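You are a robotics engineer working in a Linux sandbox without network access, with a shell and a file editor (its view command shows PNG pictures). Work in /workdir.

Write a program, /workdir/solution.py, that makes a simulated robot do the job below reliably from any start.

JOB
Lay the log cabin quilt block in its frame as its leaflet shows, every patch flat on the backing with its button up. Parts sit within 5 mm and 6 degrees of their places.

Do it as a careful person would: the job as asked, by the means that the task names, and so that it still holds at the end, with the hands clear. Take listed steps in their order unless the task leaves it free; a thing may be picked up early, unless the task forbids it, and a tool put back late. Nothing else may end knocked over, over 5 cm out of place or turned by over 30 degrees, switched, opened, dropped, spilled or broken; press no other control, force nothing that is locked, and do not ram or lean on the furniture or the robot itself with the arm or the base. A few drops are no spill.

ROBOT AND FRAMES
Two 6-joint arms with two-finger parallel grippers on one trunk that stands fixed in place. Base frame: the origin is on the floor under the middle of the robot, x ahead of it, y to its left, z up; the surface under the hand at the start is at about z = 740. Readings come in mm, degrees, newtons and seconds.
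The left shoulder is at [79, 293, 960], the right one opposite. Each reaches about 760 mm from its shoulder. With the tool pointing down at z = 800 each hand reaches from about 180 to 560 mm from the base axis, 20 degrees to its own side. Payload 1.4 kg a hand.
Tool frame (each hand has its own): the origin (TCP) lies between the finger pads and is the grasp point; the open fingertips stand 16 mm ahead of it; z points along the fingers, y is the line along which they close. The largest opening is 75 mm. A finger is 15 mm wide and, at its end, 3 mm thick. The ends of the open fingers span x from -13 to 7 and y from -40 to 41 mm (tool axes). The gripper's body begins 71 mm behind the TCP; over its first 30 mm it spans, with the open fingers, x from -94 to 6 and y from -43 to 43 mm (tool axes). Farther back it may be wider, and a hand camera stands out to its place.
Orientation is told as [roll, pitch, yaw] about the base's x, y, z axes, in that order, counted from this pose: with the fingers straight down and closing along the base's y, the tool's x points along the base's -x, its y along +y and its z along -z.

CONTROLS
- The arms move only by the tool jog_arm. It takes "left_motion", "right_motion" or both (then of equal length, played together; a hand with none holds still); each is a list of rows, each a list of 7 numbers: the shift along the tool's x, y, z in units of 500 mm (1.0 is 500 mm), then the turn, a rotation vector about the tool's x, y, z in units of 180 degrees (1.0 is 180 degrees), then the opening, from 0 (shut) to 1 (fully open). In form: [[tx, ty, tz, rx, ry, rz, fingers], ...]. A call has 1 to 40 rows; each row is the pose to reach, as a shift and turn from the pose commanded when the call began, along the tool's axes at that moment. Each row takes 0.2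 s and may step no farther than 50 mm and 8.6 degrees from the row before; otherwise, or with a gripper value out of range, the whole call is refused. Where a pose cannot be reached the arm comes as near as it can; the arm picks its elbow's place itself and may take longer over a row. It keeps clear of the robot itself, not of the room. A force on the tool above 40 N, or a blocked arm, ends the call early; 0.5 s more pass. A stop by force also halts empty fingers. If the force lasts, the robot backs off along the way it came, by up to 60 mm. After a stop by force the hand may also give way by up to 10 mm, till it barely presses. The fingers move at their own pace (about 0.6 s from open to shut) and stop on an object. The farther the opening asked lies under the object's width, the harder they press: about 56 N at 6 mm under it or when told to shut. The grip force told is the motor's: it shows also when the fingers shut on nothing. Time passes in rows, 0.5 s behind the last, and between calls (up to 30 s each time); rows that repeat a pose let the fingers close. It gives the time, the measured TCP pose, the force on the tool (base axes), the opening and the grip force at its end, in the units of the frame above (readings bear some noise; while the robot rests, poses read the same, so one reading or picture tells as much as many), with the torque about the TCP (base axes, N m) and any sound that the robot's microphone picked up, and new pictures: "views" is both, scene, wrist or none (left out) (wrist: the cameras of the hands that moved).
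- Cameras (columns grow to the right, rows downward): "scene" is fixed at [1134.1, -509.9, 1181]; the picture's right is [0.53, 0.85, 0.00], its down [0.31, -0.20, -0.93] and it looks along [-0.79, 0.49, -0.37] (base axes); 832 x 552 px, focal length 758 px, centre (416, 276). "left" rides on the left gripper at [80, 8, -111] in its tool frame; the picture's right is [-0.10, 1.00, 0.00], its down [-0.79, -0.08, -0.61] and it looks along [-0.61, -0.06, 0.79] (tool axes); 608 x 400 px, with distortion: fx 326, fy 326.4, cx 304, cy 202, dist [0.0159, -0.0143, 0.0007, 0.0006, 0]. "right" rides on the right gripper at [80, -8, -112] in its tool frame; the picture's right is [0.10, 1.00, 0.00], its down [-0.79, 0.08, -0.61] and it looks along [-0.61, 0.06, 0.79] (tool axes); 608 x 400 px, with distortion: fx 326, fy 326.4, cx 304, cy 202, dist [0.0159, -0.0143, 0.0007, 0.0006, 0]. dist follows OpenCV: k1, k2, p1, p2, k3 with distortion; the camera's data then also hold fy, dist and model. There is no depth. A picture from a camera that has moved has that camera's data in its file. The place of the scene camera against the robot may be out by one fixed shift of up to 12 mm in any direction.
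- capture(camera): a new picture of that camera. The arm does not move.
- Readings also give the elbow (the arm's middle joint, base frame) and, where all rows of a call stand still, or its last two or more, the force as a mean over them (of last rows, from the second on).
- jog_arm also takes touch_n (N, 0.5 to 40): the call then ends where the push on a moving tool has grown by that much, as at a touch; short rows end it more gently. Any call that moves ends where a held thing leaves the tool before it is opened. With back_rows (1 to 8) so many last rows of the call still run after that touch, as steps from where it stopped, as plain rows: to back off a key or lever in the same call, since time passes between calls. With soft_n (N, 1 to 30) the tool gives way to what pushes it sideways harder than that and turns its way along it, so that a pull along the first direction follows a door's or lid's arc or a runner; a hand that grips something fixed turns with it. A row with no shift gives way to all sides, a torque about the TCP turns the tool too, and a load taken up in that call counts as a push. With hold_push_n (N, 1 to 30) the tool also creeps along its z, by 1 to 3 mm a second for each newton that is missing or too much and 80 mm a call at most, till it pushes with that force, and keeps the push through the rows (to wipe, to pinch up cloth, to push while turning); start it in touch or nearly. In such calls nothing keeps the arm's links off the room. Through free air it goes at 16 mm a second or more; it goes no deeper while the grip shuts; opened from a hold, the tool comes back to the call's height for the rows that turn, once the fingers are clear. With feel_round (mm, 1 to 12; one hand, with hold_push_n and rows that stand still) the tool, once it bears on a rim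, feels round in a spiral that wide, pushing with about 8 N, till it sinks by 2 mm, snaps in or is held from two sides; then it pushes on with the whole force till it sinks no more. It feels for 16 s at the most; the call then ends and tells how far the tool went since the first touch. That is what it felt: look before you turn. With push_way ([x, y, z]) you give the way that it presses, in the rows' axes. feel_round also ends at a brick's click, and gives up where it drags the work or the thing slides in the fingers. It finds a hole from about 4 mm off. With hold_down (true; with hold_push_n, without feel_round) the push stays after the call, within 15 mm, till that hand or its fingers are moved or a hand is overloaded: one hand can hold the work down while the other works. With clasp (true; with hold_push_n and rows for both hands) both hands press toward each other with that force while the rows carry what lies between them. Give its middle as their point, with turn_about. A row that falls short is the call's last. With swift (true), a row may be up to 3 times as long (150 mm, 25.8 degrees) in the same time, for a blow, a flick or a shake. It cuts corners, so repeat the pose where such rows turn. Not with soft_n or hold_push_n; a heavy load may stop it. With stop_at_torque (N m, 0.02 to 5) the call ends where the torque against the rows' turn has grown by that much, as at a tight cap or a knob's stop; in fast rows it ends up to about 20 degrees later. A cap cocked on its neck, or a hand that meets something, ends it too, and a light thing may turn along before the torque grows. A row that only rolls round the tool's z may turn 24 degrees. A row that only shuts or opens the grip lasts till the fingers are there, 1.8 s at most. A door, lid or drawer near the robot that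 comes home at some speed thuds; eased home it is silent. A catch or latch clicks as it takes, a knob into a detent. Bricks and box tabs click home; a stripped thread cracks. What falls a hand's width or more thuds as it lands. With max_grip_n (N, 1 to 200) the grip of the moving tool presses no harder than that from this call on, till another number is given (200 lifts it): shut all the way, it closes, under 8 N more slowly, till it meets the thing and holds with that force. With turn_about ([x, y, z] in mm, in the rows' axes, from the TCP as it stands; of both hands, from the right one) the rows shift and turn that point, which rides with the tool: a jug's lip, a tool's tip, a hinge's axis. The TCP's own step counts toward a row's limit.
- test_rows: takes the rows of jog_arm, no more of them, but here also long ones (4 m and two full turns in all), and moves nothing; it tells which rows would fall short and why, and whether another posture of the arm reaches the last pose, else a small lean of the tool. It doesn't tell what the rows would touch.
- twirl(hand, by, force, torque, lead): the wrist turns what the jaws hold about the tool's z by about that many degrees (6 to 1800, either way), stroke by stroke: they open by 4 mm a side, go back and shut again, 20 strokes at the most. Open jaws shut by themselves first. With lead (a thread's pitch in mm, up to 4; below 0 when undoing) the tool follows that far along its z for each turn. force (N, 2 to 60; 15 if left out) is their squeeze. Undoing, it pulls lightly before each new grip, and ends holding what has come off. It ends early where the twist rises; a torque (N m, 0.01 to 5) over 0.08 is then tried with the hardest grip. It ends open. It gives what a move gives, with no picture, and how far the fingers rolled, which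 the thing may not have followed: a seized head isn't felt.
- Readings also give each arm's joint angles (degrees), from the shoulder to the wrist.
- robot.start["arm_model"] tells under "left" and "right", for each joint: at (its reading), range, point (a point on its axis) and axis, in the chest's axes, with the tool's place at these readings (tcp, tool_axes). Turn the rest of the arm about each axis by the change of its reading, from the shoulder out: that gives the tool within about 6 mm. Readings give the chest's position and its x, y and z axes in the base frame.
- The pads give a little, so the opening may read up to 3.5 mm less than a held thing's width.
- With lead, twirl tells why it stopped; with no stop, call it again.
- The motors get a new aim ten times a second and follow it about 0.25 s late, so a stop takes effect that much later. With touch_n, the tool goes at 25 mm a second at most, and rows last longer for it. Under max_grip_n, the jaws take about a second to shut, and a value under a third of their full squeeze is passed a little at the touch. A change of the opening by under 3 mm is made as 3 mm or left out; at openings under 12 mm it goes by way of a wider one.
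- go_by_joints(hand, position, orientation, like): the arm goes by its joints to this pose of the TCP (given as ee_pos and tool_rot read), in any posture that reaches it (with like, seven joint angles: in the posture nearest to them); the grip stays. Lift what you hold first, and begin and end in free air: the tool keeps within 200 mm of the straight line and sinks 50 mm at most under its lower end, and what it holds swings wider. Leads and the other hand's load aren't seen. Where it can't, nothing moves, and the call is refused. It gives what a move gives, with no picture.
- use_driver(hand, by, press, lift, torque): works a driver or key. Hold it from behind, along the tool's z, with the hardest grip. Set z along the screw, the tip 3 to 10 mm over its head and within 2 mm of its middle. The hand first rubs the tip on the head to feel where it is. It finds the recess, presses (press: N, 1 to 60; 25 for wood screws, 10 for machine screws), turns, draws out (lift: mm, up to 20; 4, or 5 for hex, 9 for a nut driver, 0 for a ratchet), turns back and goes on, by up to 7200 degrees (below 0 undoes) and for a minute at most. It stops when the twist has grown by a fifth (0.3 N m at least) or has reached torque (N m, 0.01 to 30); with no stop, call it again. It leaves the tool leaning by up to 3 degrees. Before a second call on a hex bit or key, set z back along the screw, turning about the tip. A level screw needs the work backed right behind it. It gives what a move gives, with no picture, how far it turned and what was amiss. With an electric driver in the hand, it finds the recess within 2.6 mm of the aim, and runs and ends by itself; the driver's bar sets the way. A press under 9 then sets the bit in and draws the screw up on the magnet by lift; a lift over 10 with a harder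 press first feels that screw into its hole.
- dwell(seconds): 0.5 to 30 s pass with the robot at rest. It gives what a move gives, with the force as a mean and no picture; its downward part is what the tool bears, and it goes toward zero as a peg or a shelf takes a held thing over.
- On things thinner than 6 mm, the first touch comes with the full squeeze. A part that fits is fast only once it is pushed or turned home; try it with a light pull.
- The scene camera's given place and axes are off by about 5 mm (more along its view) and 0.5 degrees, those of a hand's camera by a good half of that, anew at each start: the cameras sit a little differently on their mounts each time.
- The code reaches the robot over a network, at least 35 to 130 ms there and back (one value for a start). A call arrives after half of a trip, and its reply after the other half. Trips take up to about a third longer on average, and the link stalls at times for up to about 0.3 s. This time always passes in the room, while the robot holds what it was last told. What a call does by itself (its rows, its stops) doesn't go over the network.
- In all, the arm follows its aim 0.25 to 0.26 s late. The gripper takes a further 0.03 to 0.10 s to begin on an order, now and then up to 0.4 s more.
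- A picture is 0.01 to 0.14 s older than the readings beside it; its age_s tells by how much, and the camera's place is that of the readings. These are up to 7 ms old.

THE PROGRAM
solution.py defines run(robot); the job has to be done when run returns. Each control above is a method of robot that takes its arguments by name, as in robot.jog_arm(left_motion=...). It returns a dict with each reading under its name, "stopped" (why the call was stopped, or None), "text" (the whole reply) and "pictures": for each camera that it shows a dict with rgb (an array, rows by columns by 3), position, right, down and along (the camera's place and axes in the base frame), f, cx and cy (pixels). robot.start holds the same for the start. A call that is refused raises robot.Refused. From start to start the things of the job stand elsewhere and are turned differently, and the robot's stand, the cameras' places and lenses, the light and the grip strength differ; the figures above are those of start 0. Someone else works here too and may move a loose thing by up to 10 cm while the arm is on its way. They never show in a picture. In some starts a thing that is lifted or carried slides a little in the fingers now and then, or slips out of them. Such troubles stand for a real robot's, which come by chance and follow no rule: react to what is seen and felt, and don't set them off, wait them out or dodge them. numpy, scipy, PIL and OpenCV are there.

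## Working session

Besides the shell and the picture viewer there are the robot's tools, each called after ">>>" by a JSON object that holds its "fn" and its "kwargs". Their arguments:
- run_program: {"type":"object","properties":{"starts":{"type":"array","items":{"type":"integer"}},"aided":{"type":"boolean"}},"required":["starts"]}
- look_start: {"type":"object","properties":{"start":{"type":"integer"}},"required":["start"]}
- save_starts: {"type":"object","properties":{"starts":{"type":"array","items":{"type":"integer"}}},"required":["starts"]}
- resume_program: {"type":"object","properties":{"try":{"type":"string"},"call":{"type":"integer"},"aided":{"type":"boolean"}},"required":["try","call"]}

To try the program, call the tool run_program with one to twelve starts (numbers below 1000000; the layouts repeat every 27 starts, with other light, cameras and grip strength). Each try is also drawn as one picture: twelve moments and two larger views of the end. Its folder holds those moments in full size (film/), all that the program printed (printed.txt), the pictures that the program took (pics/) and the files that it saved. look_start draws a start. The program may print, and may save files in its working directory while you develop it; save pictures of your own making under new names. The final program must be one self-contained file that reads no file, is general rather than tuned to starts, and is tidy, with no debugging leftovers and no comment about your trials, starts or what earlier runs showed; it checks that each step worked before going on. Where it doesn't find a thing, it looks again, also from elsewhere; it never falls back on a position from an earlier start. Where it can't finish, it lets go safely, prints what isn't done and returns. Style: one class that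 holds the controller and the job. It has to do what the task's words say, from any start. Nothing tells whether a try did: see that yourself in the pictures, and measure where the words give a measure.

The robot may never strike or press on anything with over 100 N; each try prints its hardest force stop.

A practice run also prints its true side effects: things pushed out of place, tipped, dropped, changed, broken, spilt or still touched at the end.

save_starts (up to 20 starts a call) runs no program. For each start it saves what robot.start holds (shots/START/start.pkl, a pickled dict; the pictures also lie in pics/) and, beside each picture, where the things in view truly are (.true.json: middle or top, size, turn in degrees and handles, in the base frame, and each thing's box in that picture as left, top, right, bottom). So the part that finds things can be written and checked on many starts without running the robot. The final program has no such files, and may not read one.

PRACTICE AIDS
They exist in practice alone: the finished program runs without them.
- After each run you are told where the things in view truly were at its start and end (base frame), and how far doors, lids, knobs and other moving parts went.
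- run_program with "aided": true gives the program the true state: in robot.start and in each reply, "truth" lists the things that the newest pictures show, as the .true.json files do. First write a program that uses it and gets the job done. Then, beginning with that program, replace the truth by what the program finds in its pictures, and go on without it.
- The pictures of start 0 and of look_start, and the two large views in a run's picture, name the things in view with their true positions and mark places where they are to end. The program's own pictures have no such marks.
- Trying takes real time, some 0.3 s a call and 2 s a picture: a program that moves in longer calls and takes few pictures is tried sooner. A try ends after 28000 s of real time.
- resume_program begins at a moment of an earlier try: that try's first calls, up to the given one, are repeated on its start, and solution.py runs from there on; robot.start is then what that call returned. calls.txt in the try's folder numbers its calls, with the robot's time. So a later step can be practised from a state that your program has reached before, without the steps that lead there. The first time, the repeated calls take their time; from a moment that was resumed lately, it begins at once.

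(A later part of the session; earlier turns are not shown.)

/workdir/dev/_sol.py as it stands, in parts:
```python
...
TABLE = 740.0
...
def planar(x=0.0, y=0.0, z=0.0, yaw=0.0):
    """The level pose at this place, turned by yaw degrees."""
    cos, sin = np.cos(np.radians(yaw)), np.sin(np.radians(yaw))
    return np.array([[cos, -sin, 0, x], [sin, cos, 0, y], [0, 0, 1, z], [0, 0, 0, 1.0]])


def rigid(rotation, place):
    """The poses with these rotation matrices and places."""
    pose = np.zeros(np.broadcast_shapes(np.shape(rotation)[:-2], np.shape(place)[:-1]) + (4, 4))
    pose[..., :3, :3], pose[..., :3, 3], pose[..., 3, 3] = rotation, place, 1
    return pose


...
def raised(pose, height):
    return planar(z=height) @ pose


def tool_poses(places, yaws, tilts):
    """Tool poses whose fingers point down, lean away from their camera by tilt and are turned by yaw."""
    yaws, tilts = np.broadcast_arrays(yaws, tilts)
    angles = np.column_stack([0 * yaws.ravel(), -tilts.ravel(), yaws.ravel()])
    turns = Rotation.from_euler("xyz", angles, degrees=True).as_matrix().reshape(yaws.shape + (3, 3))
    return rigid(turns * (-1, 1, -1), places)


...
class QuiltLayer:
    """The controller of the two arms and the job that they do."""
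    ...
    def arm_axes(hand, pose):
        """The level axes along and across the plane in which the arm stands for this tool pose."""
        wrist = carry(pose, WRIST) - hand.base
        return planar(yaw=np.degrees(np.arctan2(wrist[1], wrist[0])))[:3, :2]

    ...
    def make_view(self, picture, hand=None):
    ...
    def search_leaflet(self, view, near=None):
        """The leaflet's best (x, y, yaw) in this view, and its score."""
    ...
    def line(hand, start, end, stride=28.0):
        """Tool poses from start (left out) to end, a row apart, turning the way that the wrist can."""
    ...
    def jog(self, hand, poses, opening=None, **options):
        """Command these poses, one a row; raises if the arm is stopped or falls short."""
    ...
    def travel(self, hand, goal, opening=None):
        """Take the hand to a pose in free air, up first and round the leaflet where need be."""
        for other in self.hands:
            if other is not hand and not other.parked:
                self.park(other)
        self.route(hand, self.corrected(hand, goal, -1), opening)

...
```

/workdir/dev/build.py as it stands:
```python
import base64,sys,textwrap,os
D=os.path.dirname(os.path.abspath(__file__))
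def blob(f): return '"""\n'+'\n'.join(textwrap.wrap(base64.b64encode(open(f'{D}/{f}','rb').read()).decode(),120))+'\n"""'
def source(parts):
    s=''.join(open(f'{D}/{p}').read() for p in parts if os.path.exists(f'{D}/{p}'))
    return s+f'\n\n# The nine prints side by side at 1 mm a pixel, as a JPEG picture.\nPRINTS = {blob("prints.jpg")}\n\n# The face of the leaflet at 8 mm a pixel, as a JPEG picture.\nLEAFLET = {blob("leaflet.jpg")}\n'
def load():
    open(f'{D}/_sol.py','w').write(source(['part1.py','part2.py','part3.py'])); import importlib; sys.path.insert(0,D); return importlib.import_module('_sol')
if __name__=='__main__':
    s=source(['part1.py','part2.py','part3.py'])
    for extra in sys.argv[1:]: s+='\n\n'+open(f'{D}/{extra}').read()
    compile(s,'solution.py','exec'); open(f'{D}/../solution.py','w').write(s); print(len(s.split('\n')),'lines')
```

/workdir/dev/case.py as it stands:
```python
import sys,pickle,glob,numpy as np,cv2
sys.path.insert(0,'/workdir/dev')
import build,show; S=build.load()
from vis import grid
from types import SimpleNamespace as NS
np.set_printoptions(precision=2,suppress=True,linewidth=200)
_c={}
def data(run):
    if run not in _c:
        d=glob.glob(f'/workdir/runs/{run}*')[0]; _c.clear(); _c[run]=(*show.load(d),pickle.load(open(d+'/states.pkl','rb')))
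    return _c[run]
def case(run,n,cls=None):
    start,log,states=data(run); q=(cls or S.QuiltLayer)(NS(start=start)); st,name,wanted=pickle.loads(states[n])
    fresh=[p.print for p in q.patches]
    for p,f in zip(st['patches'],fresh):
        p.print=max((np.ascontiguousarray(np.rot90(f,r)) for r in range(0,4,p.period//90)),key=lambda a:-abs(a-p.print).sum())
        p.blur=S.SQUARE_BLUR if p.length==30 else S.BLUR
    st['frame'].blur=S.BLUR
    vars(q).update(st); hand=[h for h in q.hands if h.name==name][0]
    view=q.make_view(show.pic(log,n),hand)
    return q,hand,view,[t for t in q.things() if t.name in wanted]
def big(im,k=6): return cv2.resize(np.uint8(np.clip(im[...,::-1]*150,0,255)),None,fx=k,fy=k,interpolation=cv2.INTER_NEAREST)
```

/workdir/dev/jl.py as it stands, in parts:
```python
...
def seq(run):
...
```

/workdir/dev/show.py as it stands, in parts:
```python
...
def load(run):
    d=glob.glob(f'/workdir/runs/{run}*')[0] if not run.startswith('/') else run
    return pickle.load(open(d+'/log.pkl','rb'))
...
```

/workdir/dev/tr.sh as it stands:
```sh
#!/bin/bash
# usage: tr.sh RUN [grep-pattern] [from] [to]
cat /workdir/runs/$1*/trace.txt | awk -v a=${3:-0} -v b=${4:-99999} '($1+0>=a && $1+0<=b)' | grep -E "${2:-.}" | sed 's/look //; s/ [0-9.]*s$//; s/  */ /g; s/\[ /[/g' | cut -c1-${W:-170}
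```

View /workdir/runs/013_start23/film.png

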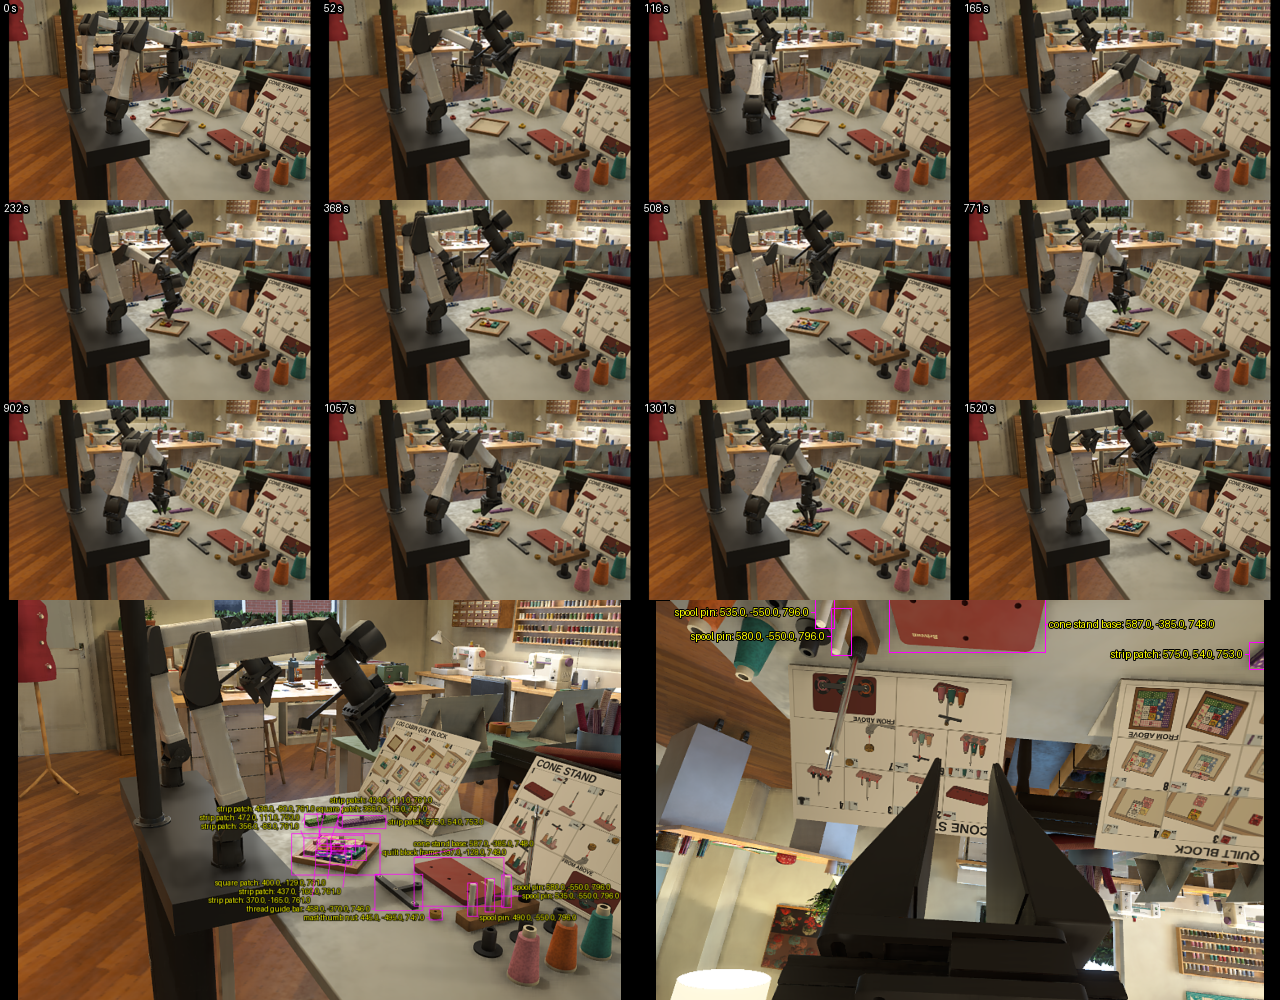

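```bash
cd /workdir && dev/tr.sh 013 . 249 330; python - <<'E'
import pickle,numpy as np
np.set_printoptions(precision=1,suppress=True,linewidth=200)
st,log=pickle.load(open('runs/013_start23/log.pkl','rb'))
for i in range(303,328):
    n,kw,r=log[i]; m=kw.get('left_motion') or kw.get('right_motion'); h='left' if 'left_motion' in kw else 'right'
    print(i+1,h[0],len(m),np.array(m[-1][:3])*500,np.array(m[-1][3:6])*180,round(m[-1][6]*75),'|',r[h+'_ee_pos'],r[h+'_tool_rot'],r[h+'_wrist_force'],'P' if r['pictures'] else '')
E
```

```text
249 r [370 -136 896] e[2.2 -3. -1.4] op75.0 re,ye,wh,te,bl,fr red@[-34.9 -5.5 132.3]
249 block re[0.1 0.1 -0. ] ye[0.2 0.3 0.2] wh[0.1 -0.5 0.5] te[2.2 -2.1 0.1] bl[-0.7 -0.5 -0.4]
249 LAY pink right tilt 0 yaw 130
251 r [415 42 822] e[-1.7 -3.7 -1. ] op24.3 pi,gr,pu pink@[2.9 3.8 68.9]
256 r [417 46 789] e[-2.1 -3.7 -1. ] op24.3 pi,gr,pu pink@[0.4 -0.7 36.2]
260 r [416 46 776] e[-2. -3.8 -1. ] op24.3 pi,gr,pu pink@[-1. 0.5 23.2]
264 r [418 47 823] e[-2.3 -3.8 -1. ] op12.3 pi,gr,pu held[-1. -0.8 18.1] 
266 r [356 -84 822] e[-0.8 -3.2 -1.3] op12.3 pi,re,ye,te,bl,gr,fr held[-0.6 -0.8 17.5] cell[-0. 3.1 43.7 5.2 1. -0.2]
272 r [354 -85 796] e[-1. -3.2 -1.4] op12.3 pi,re,ye,te,bl,gr,fr held[-0.8 -1. 17.6] cell[-1. 2.5 16.9 7.1 0.1 -0.7]
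276 r [355 -83 799] e[-1.3 -3.2 -1.4] op12.3 pi,re,ye,te,bl,gr,fr held[-0.9 -1. 17.7] cell[0.9 3.9 20.3 7.1 -0.2 0.4]
282 r [360 -89 788] e[-1.3 -3.2 -1.4] op12.3 pi,re,ye,te,bl,gr,fr held[-0.9 -1. 17.8] cell[0.7 -3.6 8.6 7.2 0.2 0.2]
282 PRESS 1
284 r [358 -86 781] e[-0.1 -3.3 -1.2] op12.3 pi,ye,te,bl,gr,fr held[-0.8 -0.9 17.8] cell[1.1 -1.4 1.7 1.1 -0.2 0.3]
289 r [394 -117 840] e[0.9 -2.9 -1.3] op75.0 re,ye,wh,te,bl,pi,fr
289 block re[0.6 -3.4 0.8] ye[-0.1 -3.3 0.4] wh[0.6 -3.1 0.8] te[2.4 -3.2 0.4] bl[0.2 -4. 0.5] pi[0.5 -2.5 0.2]
289 LAY cream left tilt 20 yaw 140
292 l [596 178 832] e[-1.8 1.9 2.2] op23.9 cr cream@[26. -5. 74.1]
297 l [599 173 794] e[-2.1 1.7 2.2] op23.9 cr cream@[13.5 -0.2 38.5]
301 l [598 172 780] e[-2. 1.6 2.2] op23.9 cr cream@[8.1 -0.5 25.8]
305 l [598 174 830] e[-2. 1.6 2.2] op12.3 cr held[5.3 -1.3 17.9] 
307 l [435 -81 825] e[-2.6 2.4 1.6] op12.3 cr,bl,pi,fr held[5.4 -1.3 17.8] cell[11.6 -3.9 44.9 -7.7 0.8 -3.9]
310 l [429 -85 799] e[-3. 2.4 1.3] op12.3 cr,wh,bl,pi,fr held[5.2 -1.3 18.1] cell[5. -1.9 18.6 -6.7 0.2 0.2]
315 l [424 -90 787] e[-3.5 2.5 1.4] op12.3 cr,wh,bl,pi,fr held[5.3 -1.3 17.9] cell[-2.3 -2.4 7. -7.4 -0.3 0.1]
319 l [421 -90 789] e[-3.7 2.5 1.3] op12.3 cr,wh,bl,pi,fr held[5.3 -1.3 18. ] cell[-4.4 -0.4 9.3 -6.8 -0.1 0.2]
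323 l [424 -93 792] e[-3.3 2.5 1.4] op12.3 cr,wh,bl,pi,fr held[5.3 -1.3 18. ] cell[-4.4 -4.6 12.4 -6.9 0.2 -0. ]
323 PRESS 1
325 l [426 -89 781] e[-3.7 2.4 1.3] op12.5 cr,wh,bl,pi,fr held[5.2 -1.2 18.3] cell[-4.9 -3. 0.9 -0. 0.3 -0.3]
330 l [347 -91 867] e[-4. 2.4 1.7] op75.0 re,ye,wh,te,bl,pi,cr,fr
330 block re[-6.9 -4.9 -0.4] ye[-5.9 -5.4 -1.7] wh[-6.2 -1.5 -0.1] te[-6.7 -1.9 -0.3] bl[-6.3 -2.5 -0.6] pi[-6.5 -0.5 -0.3] cr[-6.1 -1.2 -0.7]
330 LAY red right tilt 0 yaw 40
304 l 7 [-26.   -3.2 -61.2] [ 0.2 -0.3 -0.2] 0 | [597.2, 173.3, 829.2] [-2.6, -20.5, 26.6] [-11.8, 2.4, -0.8] 
305 l 1 [ 0. -0.  0.] [ 0. -0.  0.] 0 | [598.5, 174.3, 831.9] [-2.8, -20.7, 26.9] [-1.9, 0.7, -0.1] P
306 l 28 [ 246.3 -157.4  -79.3] [ 34.4  -1.7 112.6] 0 | [435.0, -80.6, 827.3] [6.3, -18.3, -93.4] [-1.7, 2.6, -0.5] 
307 l 1 [0. 0. 0.] [-0. -0.  0.] 0 | [435.0, -80.6, 827.3] [6.3, -18.3, -93.4] [-2.2, 2.4, 0.2] P
308 l 3 [ 0.8 -7.4 14.8] [-0.   0.3 -4. ] 0 | [428.4, -83.1, 813.6] [5.0, -18.3, -89.5] [-5.9, 6.9, -0.1] 
309 l 2 [ 2.4 -0.4 11.1] [-0.1 -0.  -0.3] 0 | [429.4, -84.7, 801.5] [4.8, -18.4, -89.0] [-4.2, 3.4, -0.4] 
310 l 1 [0. 0. 0.] [-0.  0. -0.] 0 | [429.4, -84.7, 801.7] [4.8, -18.4, -89.0] [-0.8, 1.6, 0.2] P
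311 l 2 [ 2.1 -1.   8.8] [0.  0.3 0.2] 0 | [429.7, -85.0, 793.1] [4.9, -18.4, -89.0] [3.1, -2.0, -0.2] 
312 l 2 [-5.5 -6.6  1.7] [0.1 0.3 0.2] 0 | [424.4, -90.3, 791.2] [5.0, -17.7, -89.2] [-1.1, 2.9, -0.6] 
313 l 1 [-1.1 -1.  -1.3] [ 0.2 -0.3 -0. ] 0 | [424.5, -90.7, 790.8] [5.0, -17.9, -89.5] [2.2, -2.2, 0.4] 
314 l 1 [-0.8 -1.  -1.8] [ 0.1 -0.1 -0.3] 0 | [424.2, -90.2, 790.8] [4.9, -17.9, -89.2] [4.5, -5.2, -1.7] 
315 l 1 [ 0.  0. -0.] [ 0.  0. -0.] 0 | [423.9, -90.4, 790.5] [4.9, -17.8, -89.2] [1.2, -0.9, -1.1] P
316 l 1 [-1.3 -0.9 -2.3] [ 0.1 -0.5  0. ] 0 | [423.4, -91.1, 790.9] [4.7, -18.0, -89.1] [1.8, -1.1, -0.2] 
317 l 1 [-0.5 -0.4 -2.1] [-0.  -0.3  0.2] 0 | [421.2, -90.6, 792.8] [4.7, -18.3, -89.2] [3.3, -2.4, 0.4] 
318 l 1 [-0.4  1.6 -0. ] [-0.1  0.   0.1] 0 | [421.1, -90.3, 793.0] [4.6, -18.3, -89.2] [-0.7, 0.6, -1.2] 
319 l 1 [0. 0. 0.] [-0.  0.  0.] 0 | [421.1, -90.4, 793.1] [4.6, -18.3, -89.2] [-0.7, -0.2, -1.1] P
320 l 1 [-0.8  1.7  0.1] [-0.1  0.1  0.3] 0 | [423.4, -92.6, 797.8] [5.0, -18.6, -89.4] [-1.0, 2.0, -0.3] 
321 l 1 [ 2.8 -0.8  3.7] [0.3 0.4 0.1] 0 | [422.8, -91.9, 796.1] [4.7, -18.3, -89.4] [-2.0, 2.2, -0.5] 
322 l 1 [ 1.6 -0.1  2.3] [-0.   0.1  0.1] 0 | [424.2, -92.5, 795.7] [4.9, -18.5, -89.5] [1.0, -1.2, 0.3] 
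323 l 1 [0. 0. 0.] [ 0.  0. -0.] 0 | [424.2, -92.5, 795.7] [4.9, -18.5, -89.5] [0.3, -0.3, 1.0] P
324 l 8 [10.3  3.  14. ] [ 4.4 -4.5 -2.3] 0 | [425.8, -88.4, 784.4] [-0.3, -23.2, -87.7] [-6.9, 5.4, 1.2] 
325 l 1 [0. 0. 0.] [-0. -0. -0.] 0 | [425.7, -89.0, 784.8] [-0.2, -23.3, -87.8] [-0.9, 0.3, 1.0] P
326 l 2 [-4.6 -0.4 -7.3] [-0.4 -0.3  0.1] 0 | [424.5, -88.1, 785.4] [-0.5, -23.1, -87.7] [-2.6, 2.6, 0.2] 
327 l 4 [0. 0. 0.] [ 0.  0. -0.] 23 | [425.8, -89.6, 785.4] [-0.1, -23.4, -87.8] [0.9, -0.9, 0.3] 
328 l 6 [-22.9  -0.2 -53.3] [ 0.  0. -0.] 23 | [424.0, -87.0, 835.0] [-0.6, -22.9, -87.7] [-0.9, 0.8, -1.3] 
```

```bash
cd /workdir && cat dev/jl.py; cat dev/kin.py; cat dev/harness.py | head -60; python - <<'E'
import pickle
st,log=pickle.load(open('runs/013_start23/log.pkl','rb'))
print(st['arm_model']['left']); print(log[310][2].keys())
E
```

```text
from case import *
import kin
def seq(run):
    start,log=show.load(run)
    class H: pass
    hs={}
    for nm in('left','right'):
        h=H(); h.name=nm; S.QuiltLayer.read(h,start); h.cmd=h.reading; hs[nm]=h
    out=[]
    for n,(name,kw,r) in enumerate(log,1):
        if name!='jog_arm': continue
        nm='left' if 'left_motion' in kw else 'right'; h=hs[nm]; rows=np.array(kw[nm+'_motion']); side=1 if nm=='left' else -1
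        Q=lambda p:kin.ik(side,p[:3,3],p[:3,:3])[1]
        path=[h.cmd]+[h.cmd@S.twist(np.r_[w[:3]*500,w[3:6]*180]) for w in rows]
        prev=Q(h.reading); h.cmd=path[-1]; S.QuiltLayer.read(h,r)
        out.append(NS(n=n,hand=nm,path=np.array([Q(p) for p in path]),prev=prev,q=Q(h.reading),j=np.array(r[nm+'_joint angles']),cmd=h.cmd,read=h.reading,F=np.array(r[nm+'_wrist_force'])))
    return out
if __name__=='__main__':
    from plot import scatter
    s=seq(sys.argv[1]); ims=[]
    for k,nm in enumerate(('left','right')):
        c=[x for x in s if x.hand==nm and x.read[2,3]>783]
        for j in range(6):
            d=np.array([x.q[j]-x.prev[j] for x in c]); lag=np.array([x.path[-1,j]-x.q[j] for x in c])
            ims.append(scatter(np.arcsinh(d/0.1),lag,f'{nm} J{j+1}',(-7,7),(-1,1),(260,300)))
    grid(ims,6,'t.png')
import numpy as np
from scipy.spatial.transform import Rotation as Rot
R0=np.diag([-1.,1,-1])
def rpy2R(r): return Rot.from_euler('xyz',r,degrees=True).as_matrix()@R0
def tool(yaw,tilt): return Rot.from_euler('z',yaw,degrees=True).as_matrix()@Rot.from_euler('y',-tilt,degrees=True).as_matrix()@R0
def ik(side,p,R):
    base=np.array([60,300*side,960.])
    x,y,z=R.T
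    W=p-166.6*z-44*x-base
    az=np.arctan2(W[1],W[0]); r=np.hypot(W[0],W[1])
    e=np.array([np.cos(az),np.sin(az),0]); t=np.array([-e[1],e[0],0])
    s=np.arctan2(z@e,z[2]) % (2*np.pi)
    lean=np.degrees(np.arcsin(z@t))
    u=np.array([np.sin(s),np.cos(s)])
    P=np.array([r-20,W[2]])-73.8*u
    d=np.hypot(*P)
    n=np.cos(s)*e-np.sin(s)*np.array([0,0,1.])
    roll=np.degrees(np.arctan2(np.cross(n,x)@z,n@x))
    c=(d*d-264**2-252.2**2)/(2*264*252.2)
    b=np.degrees(np.arccos(np.clip(c,-1,1)))
    q2=np.degrees(np.arctan2(P[0],P[1])-np.arctan2(252.2*np.sin(np.radians(b)),264+252.2*np.cos(np.radians(b))))
    q4=b+13.77
    return d,np.array([np.degrees(az),q2,q4,np.degrees(s)-q2-q4,lean,roll])
if __name__=='__main__':
    print(ik(-1,np.array([317.3,-105.3,981.8]),rpy2R([0.4,-0.1,0])))
    print(ik(1,np.array([355.3, 171.7, 958.9]),rpy2R([-0.3,-0.1,0])))
    print('yaw rel',[t for t in range(-30,51,10)])
    for yaw in range(0,181,15):
        row=[]
        for tilt in range(-30,51,10):
            best=0
            for r in range(300,800,2):
                d,q=ik(-1,np.array([60+r,-300,765.]),tool(yaw,tilt))
                if d<510 and abs(q[5])<116 and abs(q[3])<87: best=r
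            row.append(best)
        print(yaw,row)
import numpy as np, pickle, time
from scipy.spatial.transform import Rotation as Rot
R0=np.diag([-1.,1,-1])
def rpy2R(r): return Rot.from_euler('xyz',r,degrees=True).as_matrix()@R0
def tool(yaw,tilt=0): return Rot.from_euler('z',yaw,degrees=True).as_matrix()@Rot.from_euler('y',-tilt,degrees=True).as_matrix()@R0
np.set_printoptions(precision=2,suppress=True,linewidth=160)
class H:
    def __init__(s,robot):
        s.r=robot; s.st=robot.start; s.log=[('start',None,robot.start)]
        s.cmd={h:s.pose(h) for h in ('left','right')}; s.op={'left':1.,'right':1.}
    def pose(s,h): return np.array(s.st[h+'_ee_pos'],float),rpy2R(s.st[h+'_tool_rot'])
    def go(s,h,p=None,R=None,op=None,step=30,rstep=7,hold=0,tag='',**kw):
        p0,Rc=s.cmd[h]
        p=p0 if p is None else np.array(p,float); R=Rc if R is None else R
        if op is not None: s.op[h]=op
        d=Rc.T@(p-p0); w=Rot.from_matrix(Rc.T@R).as_rotvec(degrees=True)
        n=int(max(1,np.ceil(np.linalg.norm(d)/step),np.ceil(np.linalg.norm(w)/rstep)))
        rows=[list(d*min(1,(i+1)/n)/500)+list(w*min(1,(i+1)/n)/180)+[s.op[h]] for i in range(n+hold)]
        t=time.time()
        s.st=s.r.jog_arm(**{h+'_motion':rows},**kw)
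        s.cmd[h]=(p,R)
        if s.st['stopped'] or 'out of reach' in s.st['text']:
            print([l for l in s.st['text'].split('\n') if 'reach' in l]); s.cmd[h]=s.pose(h)
        s.log.append((tag,(h,p,R),s.st))
        pm,Rm=s.pose(h)
        print(tag,'t',s.st['clock'],'cmd',p,'err',pm-p,'rot',Rot.from_matrix(Rm@R.T).as_rotvec(degrees=True),'F',s.st[h+'_wrist_force'],'op',s.st[h+'_opening'],s.st[h+'_grip_force'],s.st['stopped'])
        return s.st
    def save(s): pickle.dump(s.log,open('log.pkl','wb'))
{'at': [-32.99, 5.06, 0.0, 97.68, 76.66, 90.65, -32.92], 'range': [[-148.0, 173.0], [-88.0, 118.0], [0.0, 0.0], [2.0, 175.0], [-88.0, 88.0], [2.0, 178.0], [-118.0, 118.0]], 'point': [[60.0, 300.0, -40.9], [76.8, 310.9, 0.0], [76.8, 310.9, 0.0], [96.3, 323.6, 263.0], [307.9, 460.9, 267.5], [341.6, 482.8, 193.9], [308.6, 461.9, 158.2]], 'axis': [[0.0, 0.0, -1.0], [-0.5445, 0.8388, 0.0], [0.0, 0.0, 0.0], [-0.5445, 0.8388, 0.0], [-0.5445, 0.8388, 0.0], [0.8387, 0.5445, 0.0105], [-0.0026, -0.0153, 0.9999]], 'slides': [False, False, False, False, False, False, False], 'tcp': [264.9, 463.8, 27.1], 'tool_axes': [[-1.0, -0.0013, -0.0026], [-0.0014, 0.9999, 0.0153], [0.0026, 0.0153, -0.9999]]}
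dict_keys(['stopped', 'clock', 'left_ee_pos', 'left_tool_rot', 'left_wrist_force', 'left_moment', 'left_opening', 'left_grip_force', 'left_joint angles', 'left_elbow', 'right_ee_pos', 'right_tool_rot', 'right_wrist_force', 'right_moment', 'right_opening', 'right_grip_force', 'right_joint angles', 'right_elbow', "left joints allow a turn about the tool's z of", 'chest position', 'chest axes', 'truth', 'pictures'])
```

```bash
cd /workdir/dev && python jl.py 013 && python - <<'E'
import sys; sys.argv=['x']
from jl import *
np.set_printoptions(precision=2,suppress=True,linewidth=200)
s=seq('013')
for x in s:
    if 305<=x.n<=324: print(x.n,'dcmd',x.path[-1]-x.path[0],'dq',x.q-x.prev,'lag',x.path[-1]-x.q)
E
```

```text
305 dcmd [-0.  0.  0.  0.  0. -0.] dq [ 0.13 -0.04 -0.5   0.28  0.02 -0.1 ] lag [-0.06 -0.23  0.48 -0.39  0.   -0.03]
306 dcmd [-32.21  -7.29  15.3   -7.13 -20.21  83.72] dq [-32.25  -7.82  16.04  -7.61 -20.07  83.42] lag [-0.02  0.3  -0.25  0.09 -0.15  0.28]
307 dcmd [ 0.  0.  0.  0. -0.  0.] dq [0. 0. 0. 0. 0. 0.] lag [-0.02  0.3  -0.25  0.09 -0.15  0.28]
308 dcmd [-0.61  1.22  1.02 -2.11  0.45 -4.59] dq [-0.56  0.81  1.52 -2.09  0.36 -4.18] lag [-0.07  0.72 -0.75  0.07 -0.05 -0.13]
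309 dcmd [-0.05  1.04  0.62 -1.75  0.1  -0.41] dq [ 0.01  1.38  0.16 -1.55 -0.07 -0.47] lag [-0.14  0.38 -0.29 -0.13  0.13 -0.06]
310 dcmd [ 0.  0.  0.  0. -0.  0.] dq [ 0.   -0.01 -0.02  0.03  0.    0.  ] lag [-0.14  0.4  -0.27 -0.16  0.13 -0.06]
311 dcmd [-0.16  1.03  0.09 -0.88  0.24  0.12] dq [-0.02  0.64  0.79 -1.49  0.08 -0.03] lag [-0.27  0.79 -0.97  0.44  0.29  0.09]
312 dcmd [-1.02  0.43 -0.76  0.55  0.39 -0.71] dq [-1.    0.77 -1.1   0.69  0.76 -0.65] lag [-0.28  0.45 -0.64  0.3  -0.08  0.03]
313 dcmd [-0.02 -0.37  0.39 -0.18 -0.36 -0.06] dq [ 0.03 -0.04  0.2  -0.26 -0.22  0.28] lag [-0.33  0.12 -0.44  0.39 -0.22 -0.32]
314 dcmd [-0.05 -0.32  0.19  0.09 -0.14 -0.34] dq [ 0.03 -0.11  0.2  -0.06  0.   -0.25] lag [-0.41 -0.09 -0.45  0.54 -0.35 -0.41]
315 dcmd [ 0.  0.  0.  0. -0.  0.] dq [-0.06  0.1  -0.13  0.1   0.08 -0.04] lag [-0.35 -0.19 -0.32  0.43 -0.44 -0.37]
316 dcmd [ 0.01 -0.66  0.72 -0.35 -0.42  0.01] dq [-0.   -0.01 -0.08  0.04 -0.25 -0.12] lag [-0.33 -0.84  0.48  0.04 -0.61 -0.23]
317 dcmd [ 0.01 -0.64  0.77 -0.38 -0.17  0.13] dq [-0.07 -1.    1.53 -0.76 -0.2  -0.03] lag [-0.24 -0.48 -0.28  0.41 -0.58 -0.07]
318 dcmd [ 0.09  0.36 -0.74  0.36  0.02  0.17] dq [ 0.04 -0.02 -0.01  0.11 -0.09  0.05] lag [-0.19 -0.1  -1.    0.67 -0.47  0.06]
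319 dcmd [-0.  0.  0.  0.  0. -0.] dq [-0.01  0.02 -0.05  0.04  0.   -0.01] lag [-0.19 -0.12 -0.95  0.63 -0.47  0.06]
320 dcmd [ 0.04  0.48 -0.99  0.5   0.09  0.29] dq [-0.    0.06 -1.14  0.61  0.06  0.09] lag [-0.15  0.3  -0.8   0.52 -0.44  0.26]
321 dcmd [ 0.04  0.4   0.18 -0.13  0.03  0.2 ] dq [ 0.01  0.36 -0.37  0.43 -0.04  0.1 ] lag [-0.12  0.35 -0.26 -0.04 -0.37  0.36]
322 dcmd [ 0.03  0.05  0.54 -0.56  0.07  0.1 ] dq [ 0.07  0.12 -0.09 -0.29 -0.02  0.1 ] lag [-0.16  0.28  0.37 -0.31 -0.27  0.36]
323 dcmd [ 0.  0.  0.  0. -0.  0.] dq [0. 0. 0. 0. 0. 0.] lag [-0.16  0.28  0.37 -0.31 -0.27  0.36]
324 dcmd [ 2.94  0.95  2.19 -3.12 -7.1   0.44] dq [ 2.68  0.15  2.57 -2.77 -7.26  0.63] lag [ 0.1   1.08 -0.01 -0.66 -0.11  0.17]
```

View /workdir/dev/t.png

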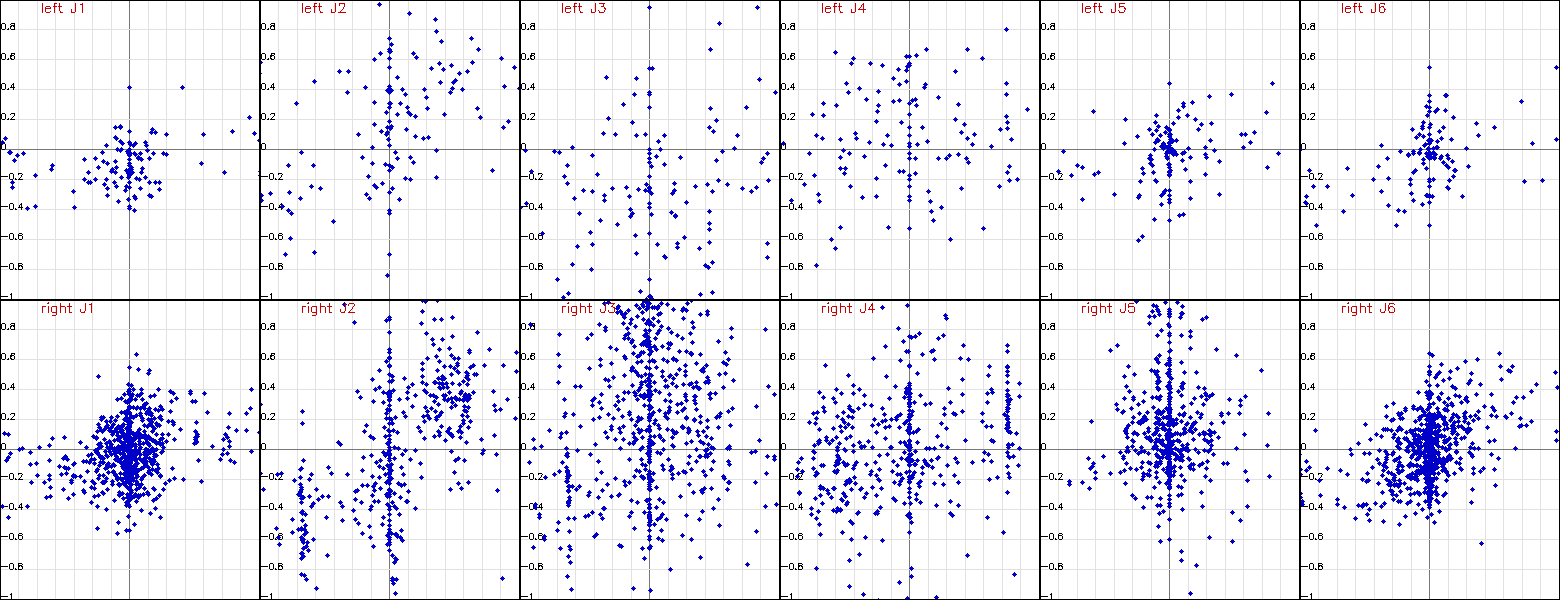

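```bash
cd /workdir && cat > dev/exp_fine.py <<'E'
import pickle
np.set_printoptions(precision=2, suppress=True, linewidth=200)
def run(robot):
    q = QuiltLayer(robot); q.leaflet=None; rng=np.random.default_rng(1); log=[]
    R,L=q.hands
    def trial(h,goal,offs,tag,**kw):
        poses=[rigid(Rotation.from_rotvec(o[3:],degrees=True).as_matrix()@goal[:3,:3],goal[:3,3]+o[:3]) for o in [np.r_[o,np.zeros(6-len(o))] for o in offs]]
        r=q.jog(h,poses,**kw)
        e=np.r_[h.reading[:3,3]-goal[:3,3],Rotation.from_matrix(h.reading[:3,:3]@goal[:3,:3].T).as_rotvec(degrees=True)]
        log.append((h.name,tag,offs,e,r[h.name+'_joint angles'])); return e
    def seg(a,b,stride):
        a,b=np.array(a,float),np.array(b,float); n=int(norm(b-a)/stride)+1
        return [a+(b-a)*(i+1)/n for i in range(n)]
    for h,goal in ((R,tool_poses((400,-130,830),20.,0.)),(L,tool_poses((425,-60,830),-80.,20.))):
        q.travel(h,goal,12.0)
        Z=np.zeros(3)
        def rnd(): v=rng.normal(size=3); return v/norm(v)*18
        def dither(a,n,period):
            k=np.arange(n); amp=a*(1-(k+1)/n); ph=2*np.pi*k/period
            return list(np.column_stack([np.cos(ph),np.cos(ph+2.1),np.cos(ph+4.2)])*amp[:,None])
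        tests={
         'random8':lambda r:[r,r]+seg(r,Z,8),
         'random1':lambda r:[r,r]+seg(r,Z,1),
         'rand8hold':lambda r:[r,r]+seg(r,Z,8)+[Z]*12,
         'vert8':lambda r:[r,r,(0,0,25),(0,0,25)]+seg((0,0,25),Z,8),
         'vert2':lambda r:[r,r,(0,0,25),(0,0,25)]+seg((0,0,25),Z,2),
         'slant8':lambda r:[r,r,(10,10,25),(10,10,25)]+seg((10,10,25),Z,8),
         'slant2':lambda r:[r,r,(10,10,25),(10,10,25)]+seg((10,10,25),Z,2),
         'dith6_4':lambda r:[r,r,r/2,Z]+dither(6,24,4),
         'dith8_3':lambda r:[r,r,r/2,Z]+dither(8,24,3),
         'dith4_6':lambda r:[r,r,r/2,Z]+dither(4,30,6),
        }
        for tag,f in tests.items():
            E=np.array([trial(h,goal,f(rnd()),tag) for _ in range(9)])
            print(h.name[0],f'{tag:10}',E.mean(0)[:3],'sd',E.std(0))
        q.travel(h,raised(goal,60))
    pickle.dump(log,open('fine.pkl','wb'))
E
python dev/build.py exp_fine.py
```

```text
1439 lines
```

>>> {"fn": "run_program", "kwargs": {"starts": [23], "aided": true}}

```text
start 23: the program ran to its end; ended at 799 s after 186 calls; force stops 0; side effects: none; picture: runs/014_start23/film.png
truly, at the start (base frame, mm): quilt block frame middle [397.0, -129.0, 749.0], turned 132.0 degrees; square patch middle [267.0, 60.0, 753.0], turned 173.0 degrees; square patch middle [562.0, -199.0, 753.0], turned -152.0 degrees; strip patch middle [469.0, 232.0, 753.0], turned -160.0 degrees; strip patch middle [580.0, 277.0, 753.0], turned -78.0 degrees; strip patch middle [334.0, 272.0, 753.0], turned 95.0 degrees; strip patch middle [417.0, 47.0, 753.0], turned -90.0 degrees; strip patch middle [596.0, 175.0, 753.0], turned -26.0 degrees; strip patch middle [472.0, 111.0, 753.0], turned 96.0 degrees; strip patch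 middle [575.0, 54.0, 753.0], turned -93.0 degrees; thread guide bar middle [458.0, -370.0, 746.0], turned -90.0 degrees; cone stand base middle [587.0, -385.0, 748.0], turned -90.0 degrees; mast thumb nut middle [445.0, -495.0, 747.0], turned -90.0 degrees; spool pin middle [490.0, -550.0, 796.0], turned -90.0 degrees; spool pin middle [535.0, -550.0, 796.0], turned -90.0 degrees
truly, at the end (base frame, mm): quilt block frame middle [397.0, -129.0, 749.0], turned 132.0 degrees; square patch middle [267.0, 60.0, 753.0], turned 173.0 degrees; square patch middle [562.0, -199.0, 753.0], turned -152.0 degrees; strip patch middle [469.0, 232.0, 753.0], turned -160.0 degrees; strip patch middle [580.0, 277.0, 753.0], turned -78.0 degrees; strip patch middle [334.0, 272.0, 753.0], turned 95.0 degrees; strip patch middle [417.0, 47.0, 753.0], turned -90.0 degrees; strip patch middle [596.0, 175.0, 753.0], turned -26.0 degrees; strip patch middle [472.0, 111.0, 753.0], turned 96.0 degrees; strip patch middle [575.0, 54.0, 753.0], turned -93.0 degrees; thread guide bar middle [458.0, -370.0, 746.0], turned -90.0 degrees; spool pin middle [490.0, -550.0, 796.0], turned -90.0 degrees; mast thumb nut middle [445.0, -495.0, 747.0], turned -90.0 degrees; quilt block leaflet middle [794.0, 89.0, 873.0], turned -88.0 degrees; cone stand base middle [587.0, -385.0, 748.0], turned -90.0 degrees; spool pin middle [535.0, -550.0, 796.0], turned -90.0 degrees
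r random8    [-0.38  1.09  1.22] sd [0.67 0.56 1.74 0.11 0.18 0.09]
r random1    [-0.54 -0.08 -0.82] sd [0.74 1.07 2.11 0.14 0.31 0.07]
r rand8hold  [-0.17  0.21 -0.04] sd [1.51 1.2  2.12 0.14 0.27 0.07]
r vert8      [0.7  1.02 3.04] sd [0.55 0.95 0.67 0.02 0.06 0.05]
r vert2      [1.08 0.9  2.71] sd [0.61 0.51 0.51 0.03 0.08 0.04]
r slant8     [-0.67  0.92 -2.27] sd [0.6  0.79 0.91 0.05 0.14 0.05]
r slant2     [-0.79  1.23 -2.07] sd [0.55 0.38 0.73 0.05 0.13 0.05]
r dith6_4    [-0.24  0.47 -0.43] sd [0.5  0.52 0.86 0.04 0.1  0.05]
r dith8_3    [-0.16  0.21 -0.18] sd [0.62 0.52 0.48 0.03 0.07 0.06]
r dith4_6    [-0.42  0.08 -0.59] sd [0.49 0.35 0.56 0.03 0.08 0.07]
l random8    [-0.02  1.86 -1.57] sd [0.91 1.31 2.7  0.23 0.25 0.09]
l random1    [-0.68  0.31 -0.96] sd [1.17 0.85 2.94 0.31 0.26 0.09]
l rand8hold  [-0.42  0.21 -0.94] sd [1.31 1.65 2.31 0.2  0.21 0.05]
l vert8      [ 0.5  -0.39  4.48] sd [0.73 0.45 1.23 0.08 0.07 0.03]
l vert2      [ 0.6 -0.   3.7] sd [1.18 0.63 0.87 0.12 0.08 0.08]
l slant8     [ 1.11 -0.16  3.99] sd [0.72 0.75 1.28 0.1  0.09 0.03]
l slant2     [ 0.72 -0.1   3.34] sd [0.56 0.78 1.28 0.12 0.11 0.04]
l dith6_4    [-0.83  0.14 -0.44] sd [0.36 0.69 1.12 0.06 0.12 0.06]
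l dith8_3    [-0.84  0.62 -1.01] sd [1.   0.47 1.88 0.13 0.17 0.06]
l dith4_6    [-0.47  0.36 -0.3 ] sd [0.57 0.52 0.89 0.08 0.11 0.04]
```

```bash
cd /workdir && cat > dev/exp_fine.py <<'E'
import pickle
np.set_printoptions(precision=2, suppress=True, linewidth=200)
def run(robot):
    q = QuiltLayer(robot); rng=np.random.default_rng(1); log=[]
    spot,score=q.search_leaflet(q.make_view(robot.start["pictures"]["scene"])); q.leaflet=planar(spot[0],spot[1],TABLE,spot[2])
    R,L=q.hands
    for h in q.hands: q.jog(h,q.line(h,h.command,raised(h.command,5)))
    def trial(h,goal,offs,tag,**kw):
        A=np.c_[q.arm_axes(h,goal),[0,0,1]]
        r=q.jog(h,[rigid(goal[:3,:3],goal[:3,3]+A@np.array(o,float)) for o in offs],**kw)
        return A.T@(h.reading[:3,3]-goal[:3,3])
    def seg(a,b,stride):
        a,b=np.array(a,float),np.array(b,float); n=int(norm(b-a)/stride)+1
        return [a+(b-a)*(i+1)/n for i in range(n)]
    for h,goal in ((R,tool_poses((440,-180,840),20.,0.)),(L,tool_poses((380,20,840),-60.,15.))):
        q.travel(h,goal,12.0)
        Z=np.zeros(3)
        def rnd(): v=rng.normal(size=3); return v/norm(v)*18
        def dither(a,n,period,end=0.0):
            k=np.arange(n); amp=end+(1-end)*(1-(k+1)/n); amp[-1]=0; ph=2*np.pi*k/period
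            return list(np.column_stack([np.cos(ph),np.cos(ph+1),np.sin(ph)])*amp[:,None]*a)
        tests={
         'A':lambda r:[r,r,r/2,Z]+dither((2.5,2.5,5),30,6),
         'B':lambda r:[r,r,r/2,Z]+dither((2.5,2.5,5),20,5),
         'C':lambda r:[r,r,r/2,Z]+dither((2.5,2.5,5),18,6,0.3),
         'D':lambda r:[r,r,r/2,Z]+dither((3.5,3.5,6),25,5),
         'vertonly':lambda r:[r,r,r/2,Z]+dither((0,0,6),25,5),
         'down':lambda r:[r+(0,0,18),(0,0,18),(0,0,18)]+[d+(0,0,18) for d in dither((2.5,2.5,5),24,6)]+seg((0,0,18),Z,2.5),
        }
        for tag,f in tests.items():
            E=np.array([trial(h,goal,f(rnd()),tag) for _ in range(7)])
            print(h.name[0],f'{tag:8}',E.mean(0),'sd',E.std(0))
        for tag,amp in (('slide0',(0,0,0)),('slideV',(0,0,5)),('slideA',(2.5,2.5,5))):
            E=[]
            for a in np.radians(np.arange(0,360,45)):
                u=np.array([np.cos(a),np.sin(a),0]); top=-6*u+(0,0,13)
                slide=[d-6*u*(1-(i+1)/24) for i,d in enumerate(dither(amp,24,6))]
                e=trial(h,goal,[top+rnd()/2,top,top]+seg(top,-6*u,4)+slide,tag); E.append((e@u,np.cross(u,e)[2],e[2]))
            print(h.name[0],f'{tag:8}',np.mean(E,0),'sd',np.std(E,0))
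        q.travel(h,raised(goal,60))
E
python dev/build.py exp_fine.py
```

```text
1442 lines
```

>>> {"fn": "run_program", "kwargs": {"starts": [0,20], "aided": true}}

```text
start 0: the program ran to its end; ended at 896 s after 140 calls; force stops 0; side effects: none; picture: runs/015_start0/film.png
truly, at the start (base frame, mm): quilt block frame middle [649.0, 75.0, 749.0], turned 22.0 degrees; square patch middle [191.0, 66.0, 753.0], turned -28.0 degrees; square patch middle [456.0, 123.0, 753.0], turned 19.0 degrees; strip patch middle [379.0, -18.0, 753.0], turned 10.0 degrees; strip patch middle [310.0, -140.0, 753.0], turned 104.0 degrees; strip patch middle [304.0, 111.0, 753.0], turned -20.0 degrees; strip patch middle [405.0, -160.0, 753.0], turned -69.0 degrees; strip patch middle [298.0, -27.0, 753.0], turned 29.0 degrees; strip patch middle [391.0, 119.0, 753.0], turned -10.0 degrees; strip patch middle [478.0, -11.0, 753.0], turned -8.0 degrees; quilt block leaflet middle [502.0, 321.0, 873.0], turned 0.0 degrees
truly, at the end (base frame, mm): quilt block frame middle [649.0, 75.0, 749.0], turned 22.0 degrees; square patch middle [191.0, 66.0, 753.0], turned -28.0 degrees; square patch middle [456.0, 123.0, 753.0], turned 19.0 degrees; strip patch middle [379.0, -18.0, 753.0], turned 10.0 degrees; strip patch middle [310.0, -140.0, 753.0], turned 104.0 degrees; strip patch middle [304.0, 111.0, 753.0], turned -20.0 degrees; strip patch middle [405.0, -160.0, 753.0], turned -69.0 degrees; strip patch middle [298.0, -27.0, 753.0], turned 29.0 degrees; strip patch middle [391.0, 119.0, 753.0], turned -10.0 degrees; strip patch middle [478.0, -11.0, 753.0], turned -8.0 degrees; quilt block leaflet middle [502.0, 321.0, 873.0], turned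 0.0 degrees
r A        [-0.34  0.48 -0.73] sd [0.59 0.14 0.72]
r B        [ 0.06  0.19 -0.73] sd [0.45 0.32 0.41]
r C        [-0.8   0.21 -1.44] sd [0.66 0.34 0.73]
r D        [-0.06  0.27 -0.39] sd [0.81 0.38 0.95]
r vertonly [-0.16  0.92 -0.61] sd [0.83 0.43 0.51]
r down     [0.89 0.25 3.76] sd [0.42 0.57 0.32]
r slide0   [-0.54  0.28 -0.08] sd [0.67 1.03 1.77]
r slideV   [-0.69 -0.12 -0.16] sd [0.76 0.53 2.13]
r slideA   [-0.73  0.49 -0.56] sd [0.57 0.84 1.58]
l A        [-0.22  0.47 -0.39] sd [0.69 0.18 1.07]
l B        [-0.03  0.6   0.14] sd [0.67 0.43 0.73]
l C        [-0.49  0.3  -0.69] sd [0.92 0.65 1.17]
l D        [ 0.01 -0.03 -0.3 ] sd [0.56 0.67 0.6 ]
l vertonly [-0.6  -0.16 -0.63] sd [0.41 0.37 0.9 ]
l down     [ 1.45 -0.42  4.13] sd [0.4  0.83 0.46]
l slide0   [-0.95  0.06  0.35] sd [0.76 0.59 2.19]
l slideV   [-0.65  0.08 -0.05] sd [0.59 0.9  1.78]
l slideA   [-0.54 -0.25 -0.54] sd [1.16 0.9  1.73]

start 20: the program ran to its end; ended at 893 s after 140 calls; force stops 0; side effects: none; picture: runs/015_start20/film.png
truly, at the start (base frame, mm): quilt block frame middle [691.0, -58.0, 749.0], turned 84.0 degrees; square patch middle [303.0, -232.0, 753.0], turned 60.0 degrees; square patch middle [251.0, 183.0, 753.0], turned -45.0 degrees; strip patch middle [358.0, -96.0, 753.0], turned -79.0 degrees; strip patch middle [353.0, 77.0, 753.0], turned -103.0 degrees; strip patch middle [489.0, 38.0, 753.0], turned -30.0 degrees; strip patch middle [512.0, -85.0, 753.0], turned 3.0 degrees; strip patch middle [490.0, -222.0, 753.0], turned 165.0 degrees; strip patch middle [420.0, 57.0, 753.0], turned -2.0 degrees; strip patch middle [245.0, -9.0, 753.0], turned -5.0 degrees; quilt block leaflet middle [533.0, 277.0, 873.0], turned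 -1.0 degrees
truly, at the end (base frame, mm): quilt block frame middle [691.0, -58.0, 749.0], turned 84.0 degrees; square patch middle [303.0, -232.0, 753.0], turned 60.0 degrees; square patch middle [251.0, 183.0, 753.0], turned -45.0 degrees; strip patch middle [358.0, -96.0, 753.0], turned -79.0 degrees; strip patch middle [353.0, 77.0, 753.0], turned -103.0 degrees; strip patch middle [489.0, 38.0, 753.0], turned -30.0 degrees; strip patch middle [512.0, -85.0, 753.0], turned 3.0 degrees; strip patch middle [490.0, -222.0, 753.0], turned 165.0 degrees; strip patch middle [420.0, 57.0, 753.0], turned -2.0 degrees; strip patch middle [245.0, -9.0, 753.0], turned -5.0 degrees; quilt block leaflet middle [533.0, 277.0, 873.0], turned -1.0 degrees
r A        [-0.33 -0.27 -0.67] sd [0.19 0.2  0.14]
r B        [ 0.1  -0.42 -0.09] sd [0.21 0.24 0.61]
r C        [-0.5  -0.29 -0.76] sd [0.32 0.39 0.36]
r D        [-0.46 -0.36 -0.67] sd [0.34 0.21 0.47]
r vertonly [-0.08  0.32 -0.36] sd [0.34 0.35 0.86]
r down     [ 1.46 -0.14  3.37] sd [0.24 0.28 0.44]
r slide0   [-0.66  0.06  0.15] sd [0.83 0.58 1.74]
r slideV   [-0.74  0.01  0.1 ] sd [0.74 0.37 1.3 ]
r slideA   [-0.74 -0.02 -0.58] sd [0.86 0.64 1.66]
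l A        [-0.36 -0.05 -0.03] sd [0.19 0.25 0.29]
l B        [-0.52 -0.12 -0.19] sd [0.28 0.16 0.71]
l C        [-0.8   0.25 -0.71] sd [0.32 0.49 0.39]
l D        [-0.6  -0.43 -0.49] sd [0.27 0.55 0.41]
l vertonly [-0.53 -0.07 -0.04] sd [0.37 0.3  0.82]
l down     [ 0.61 -0.09  3.63] sd [0.3  0.28 0.38]
l slide0   [-0.72 -0.14  0.71] sd [0.85 1.01 1.96]
l slideV   [-1.01 -0.   -0.24] sd [0.68 0.76 1.67]
l slideA   [-0.82  0.06 -0.48] sd [0.68 0.86 1.52]
```

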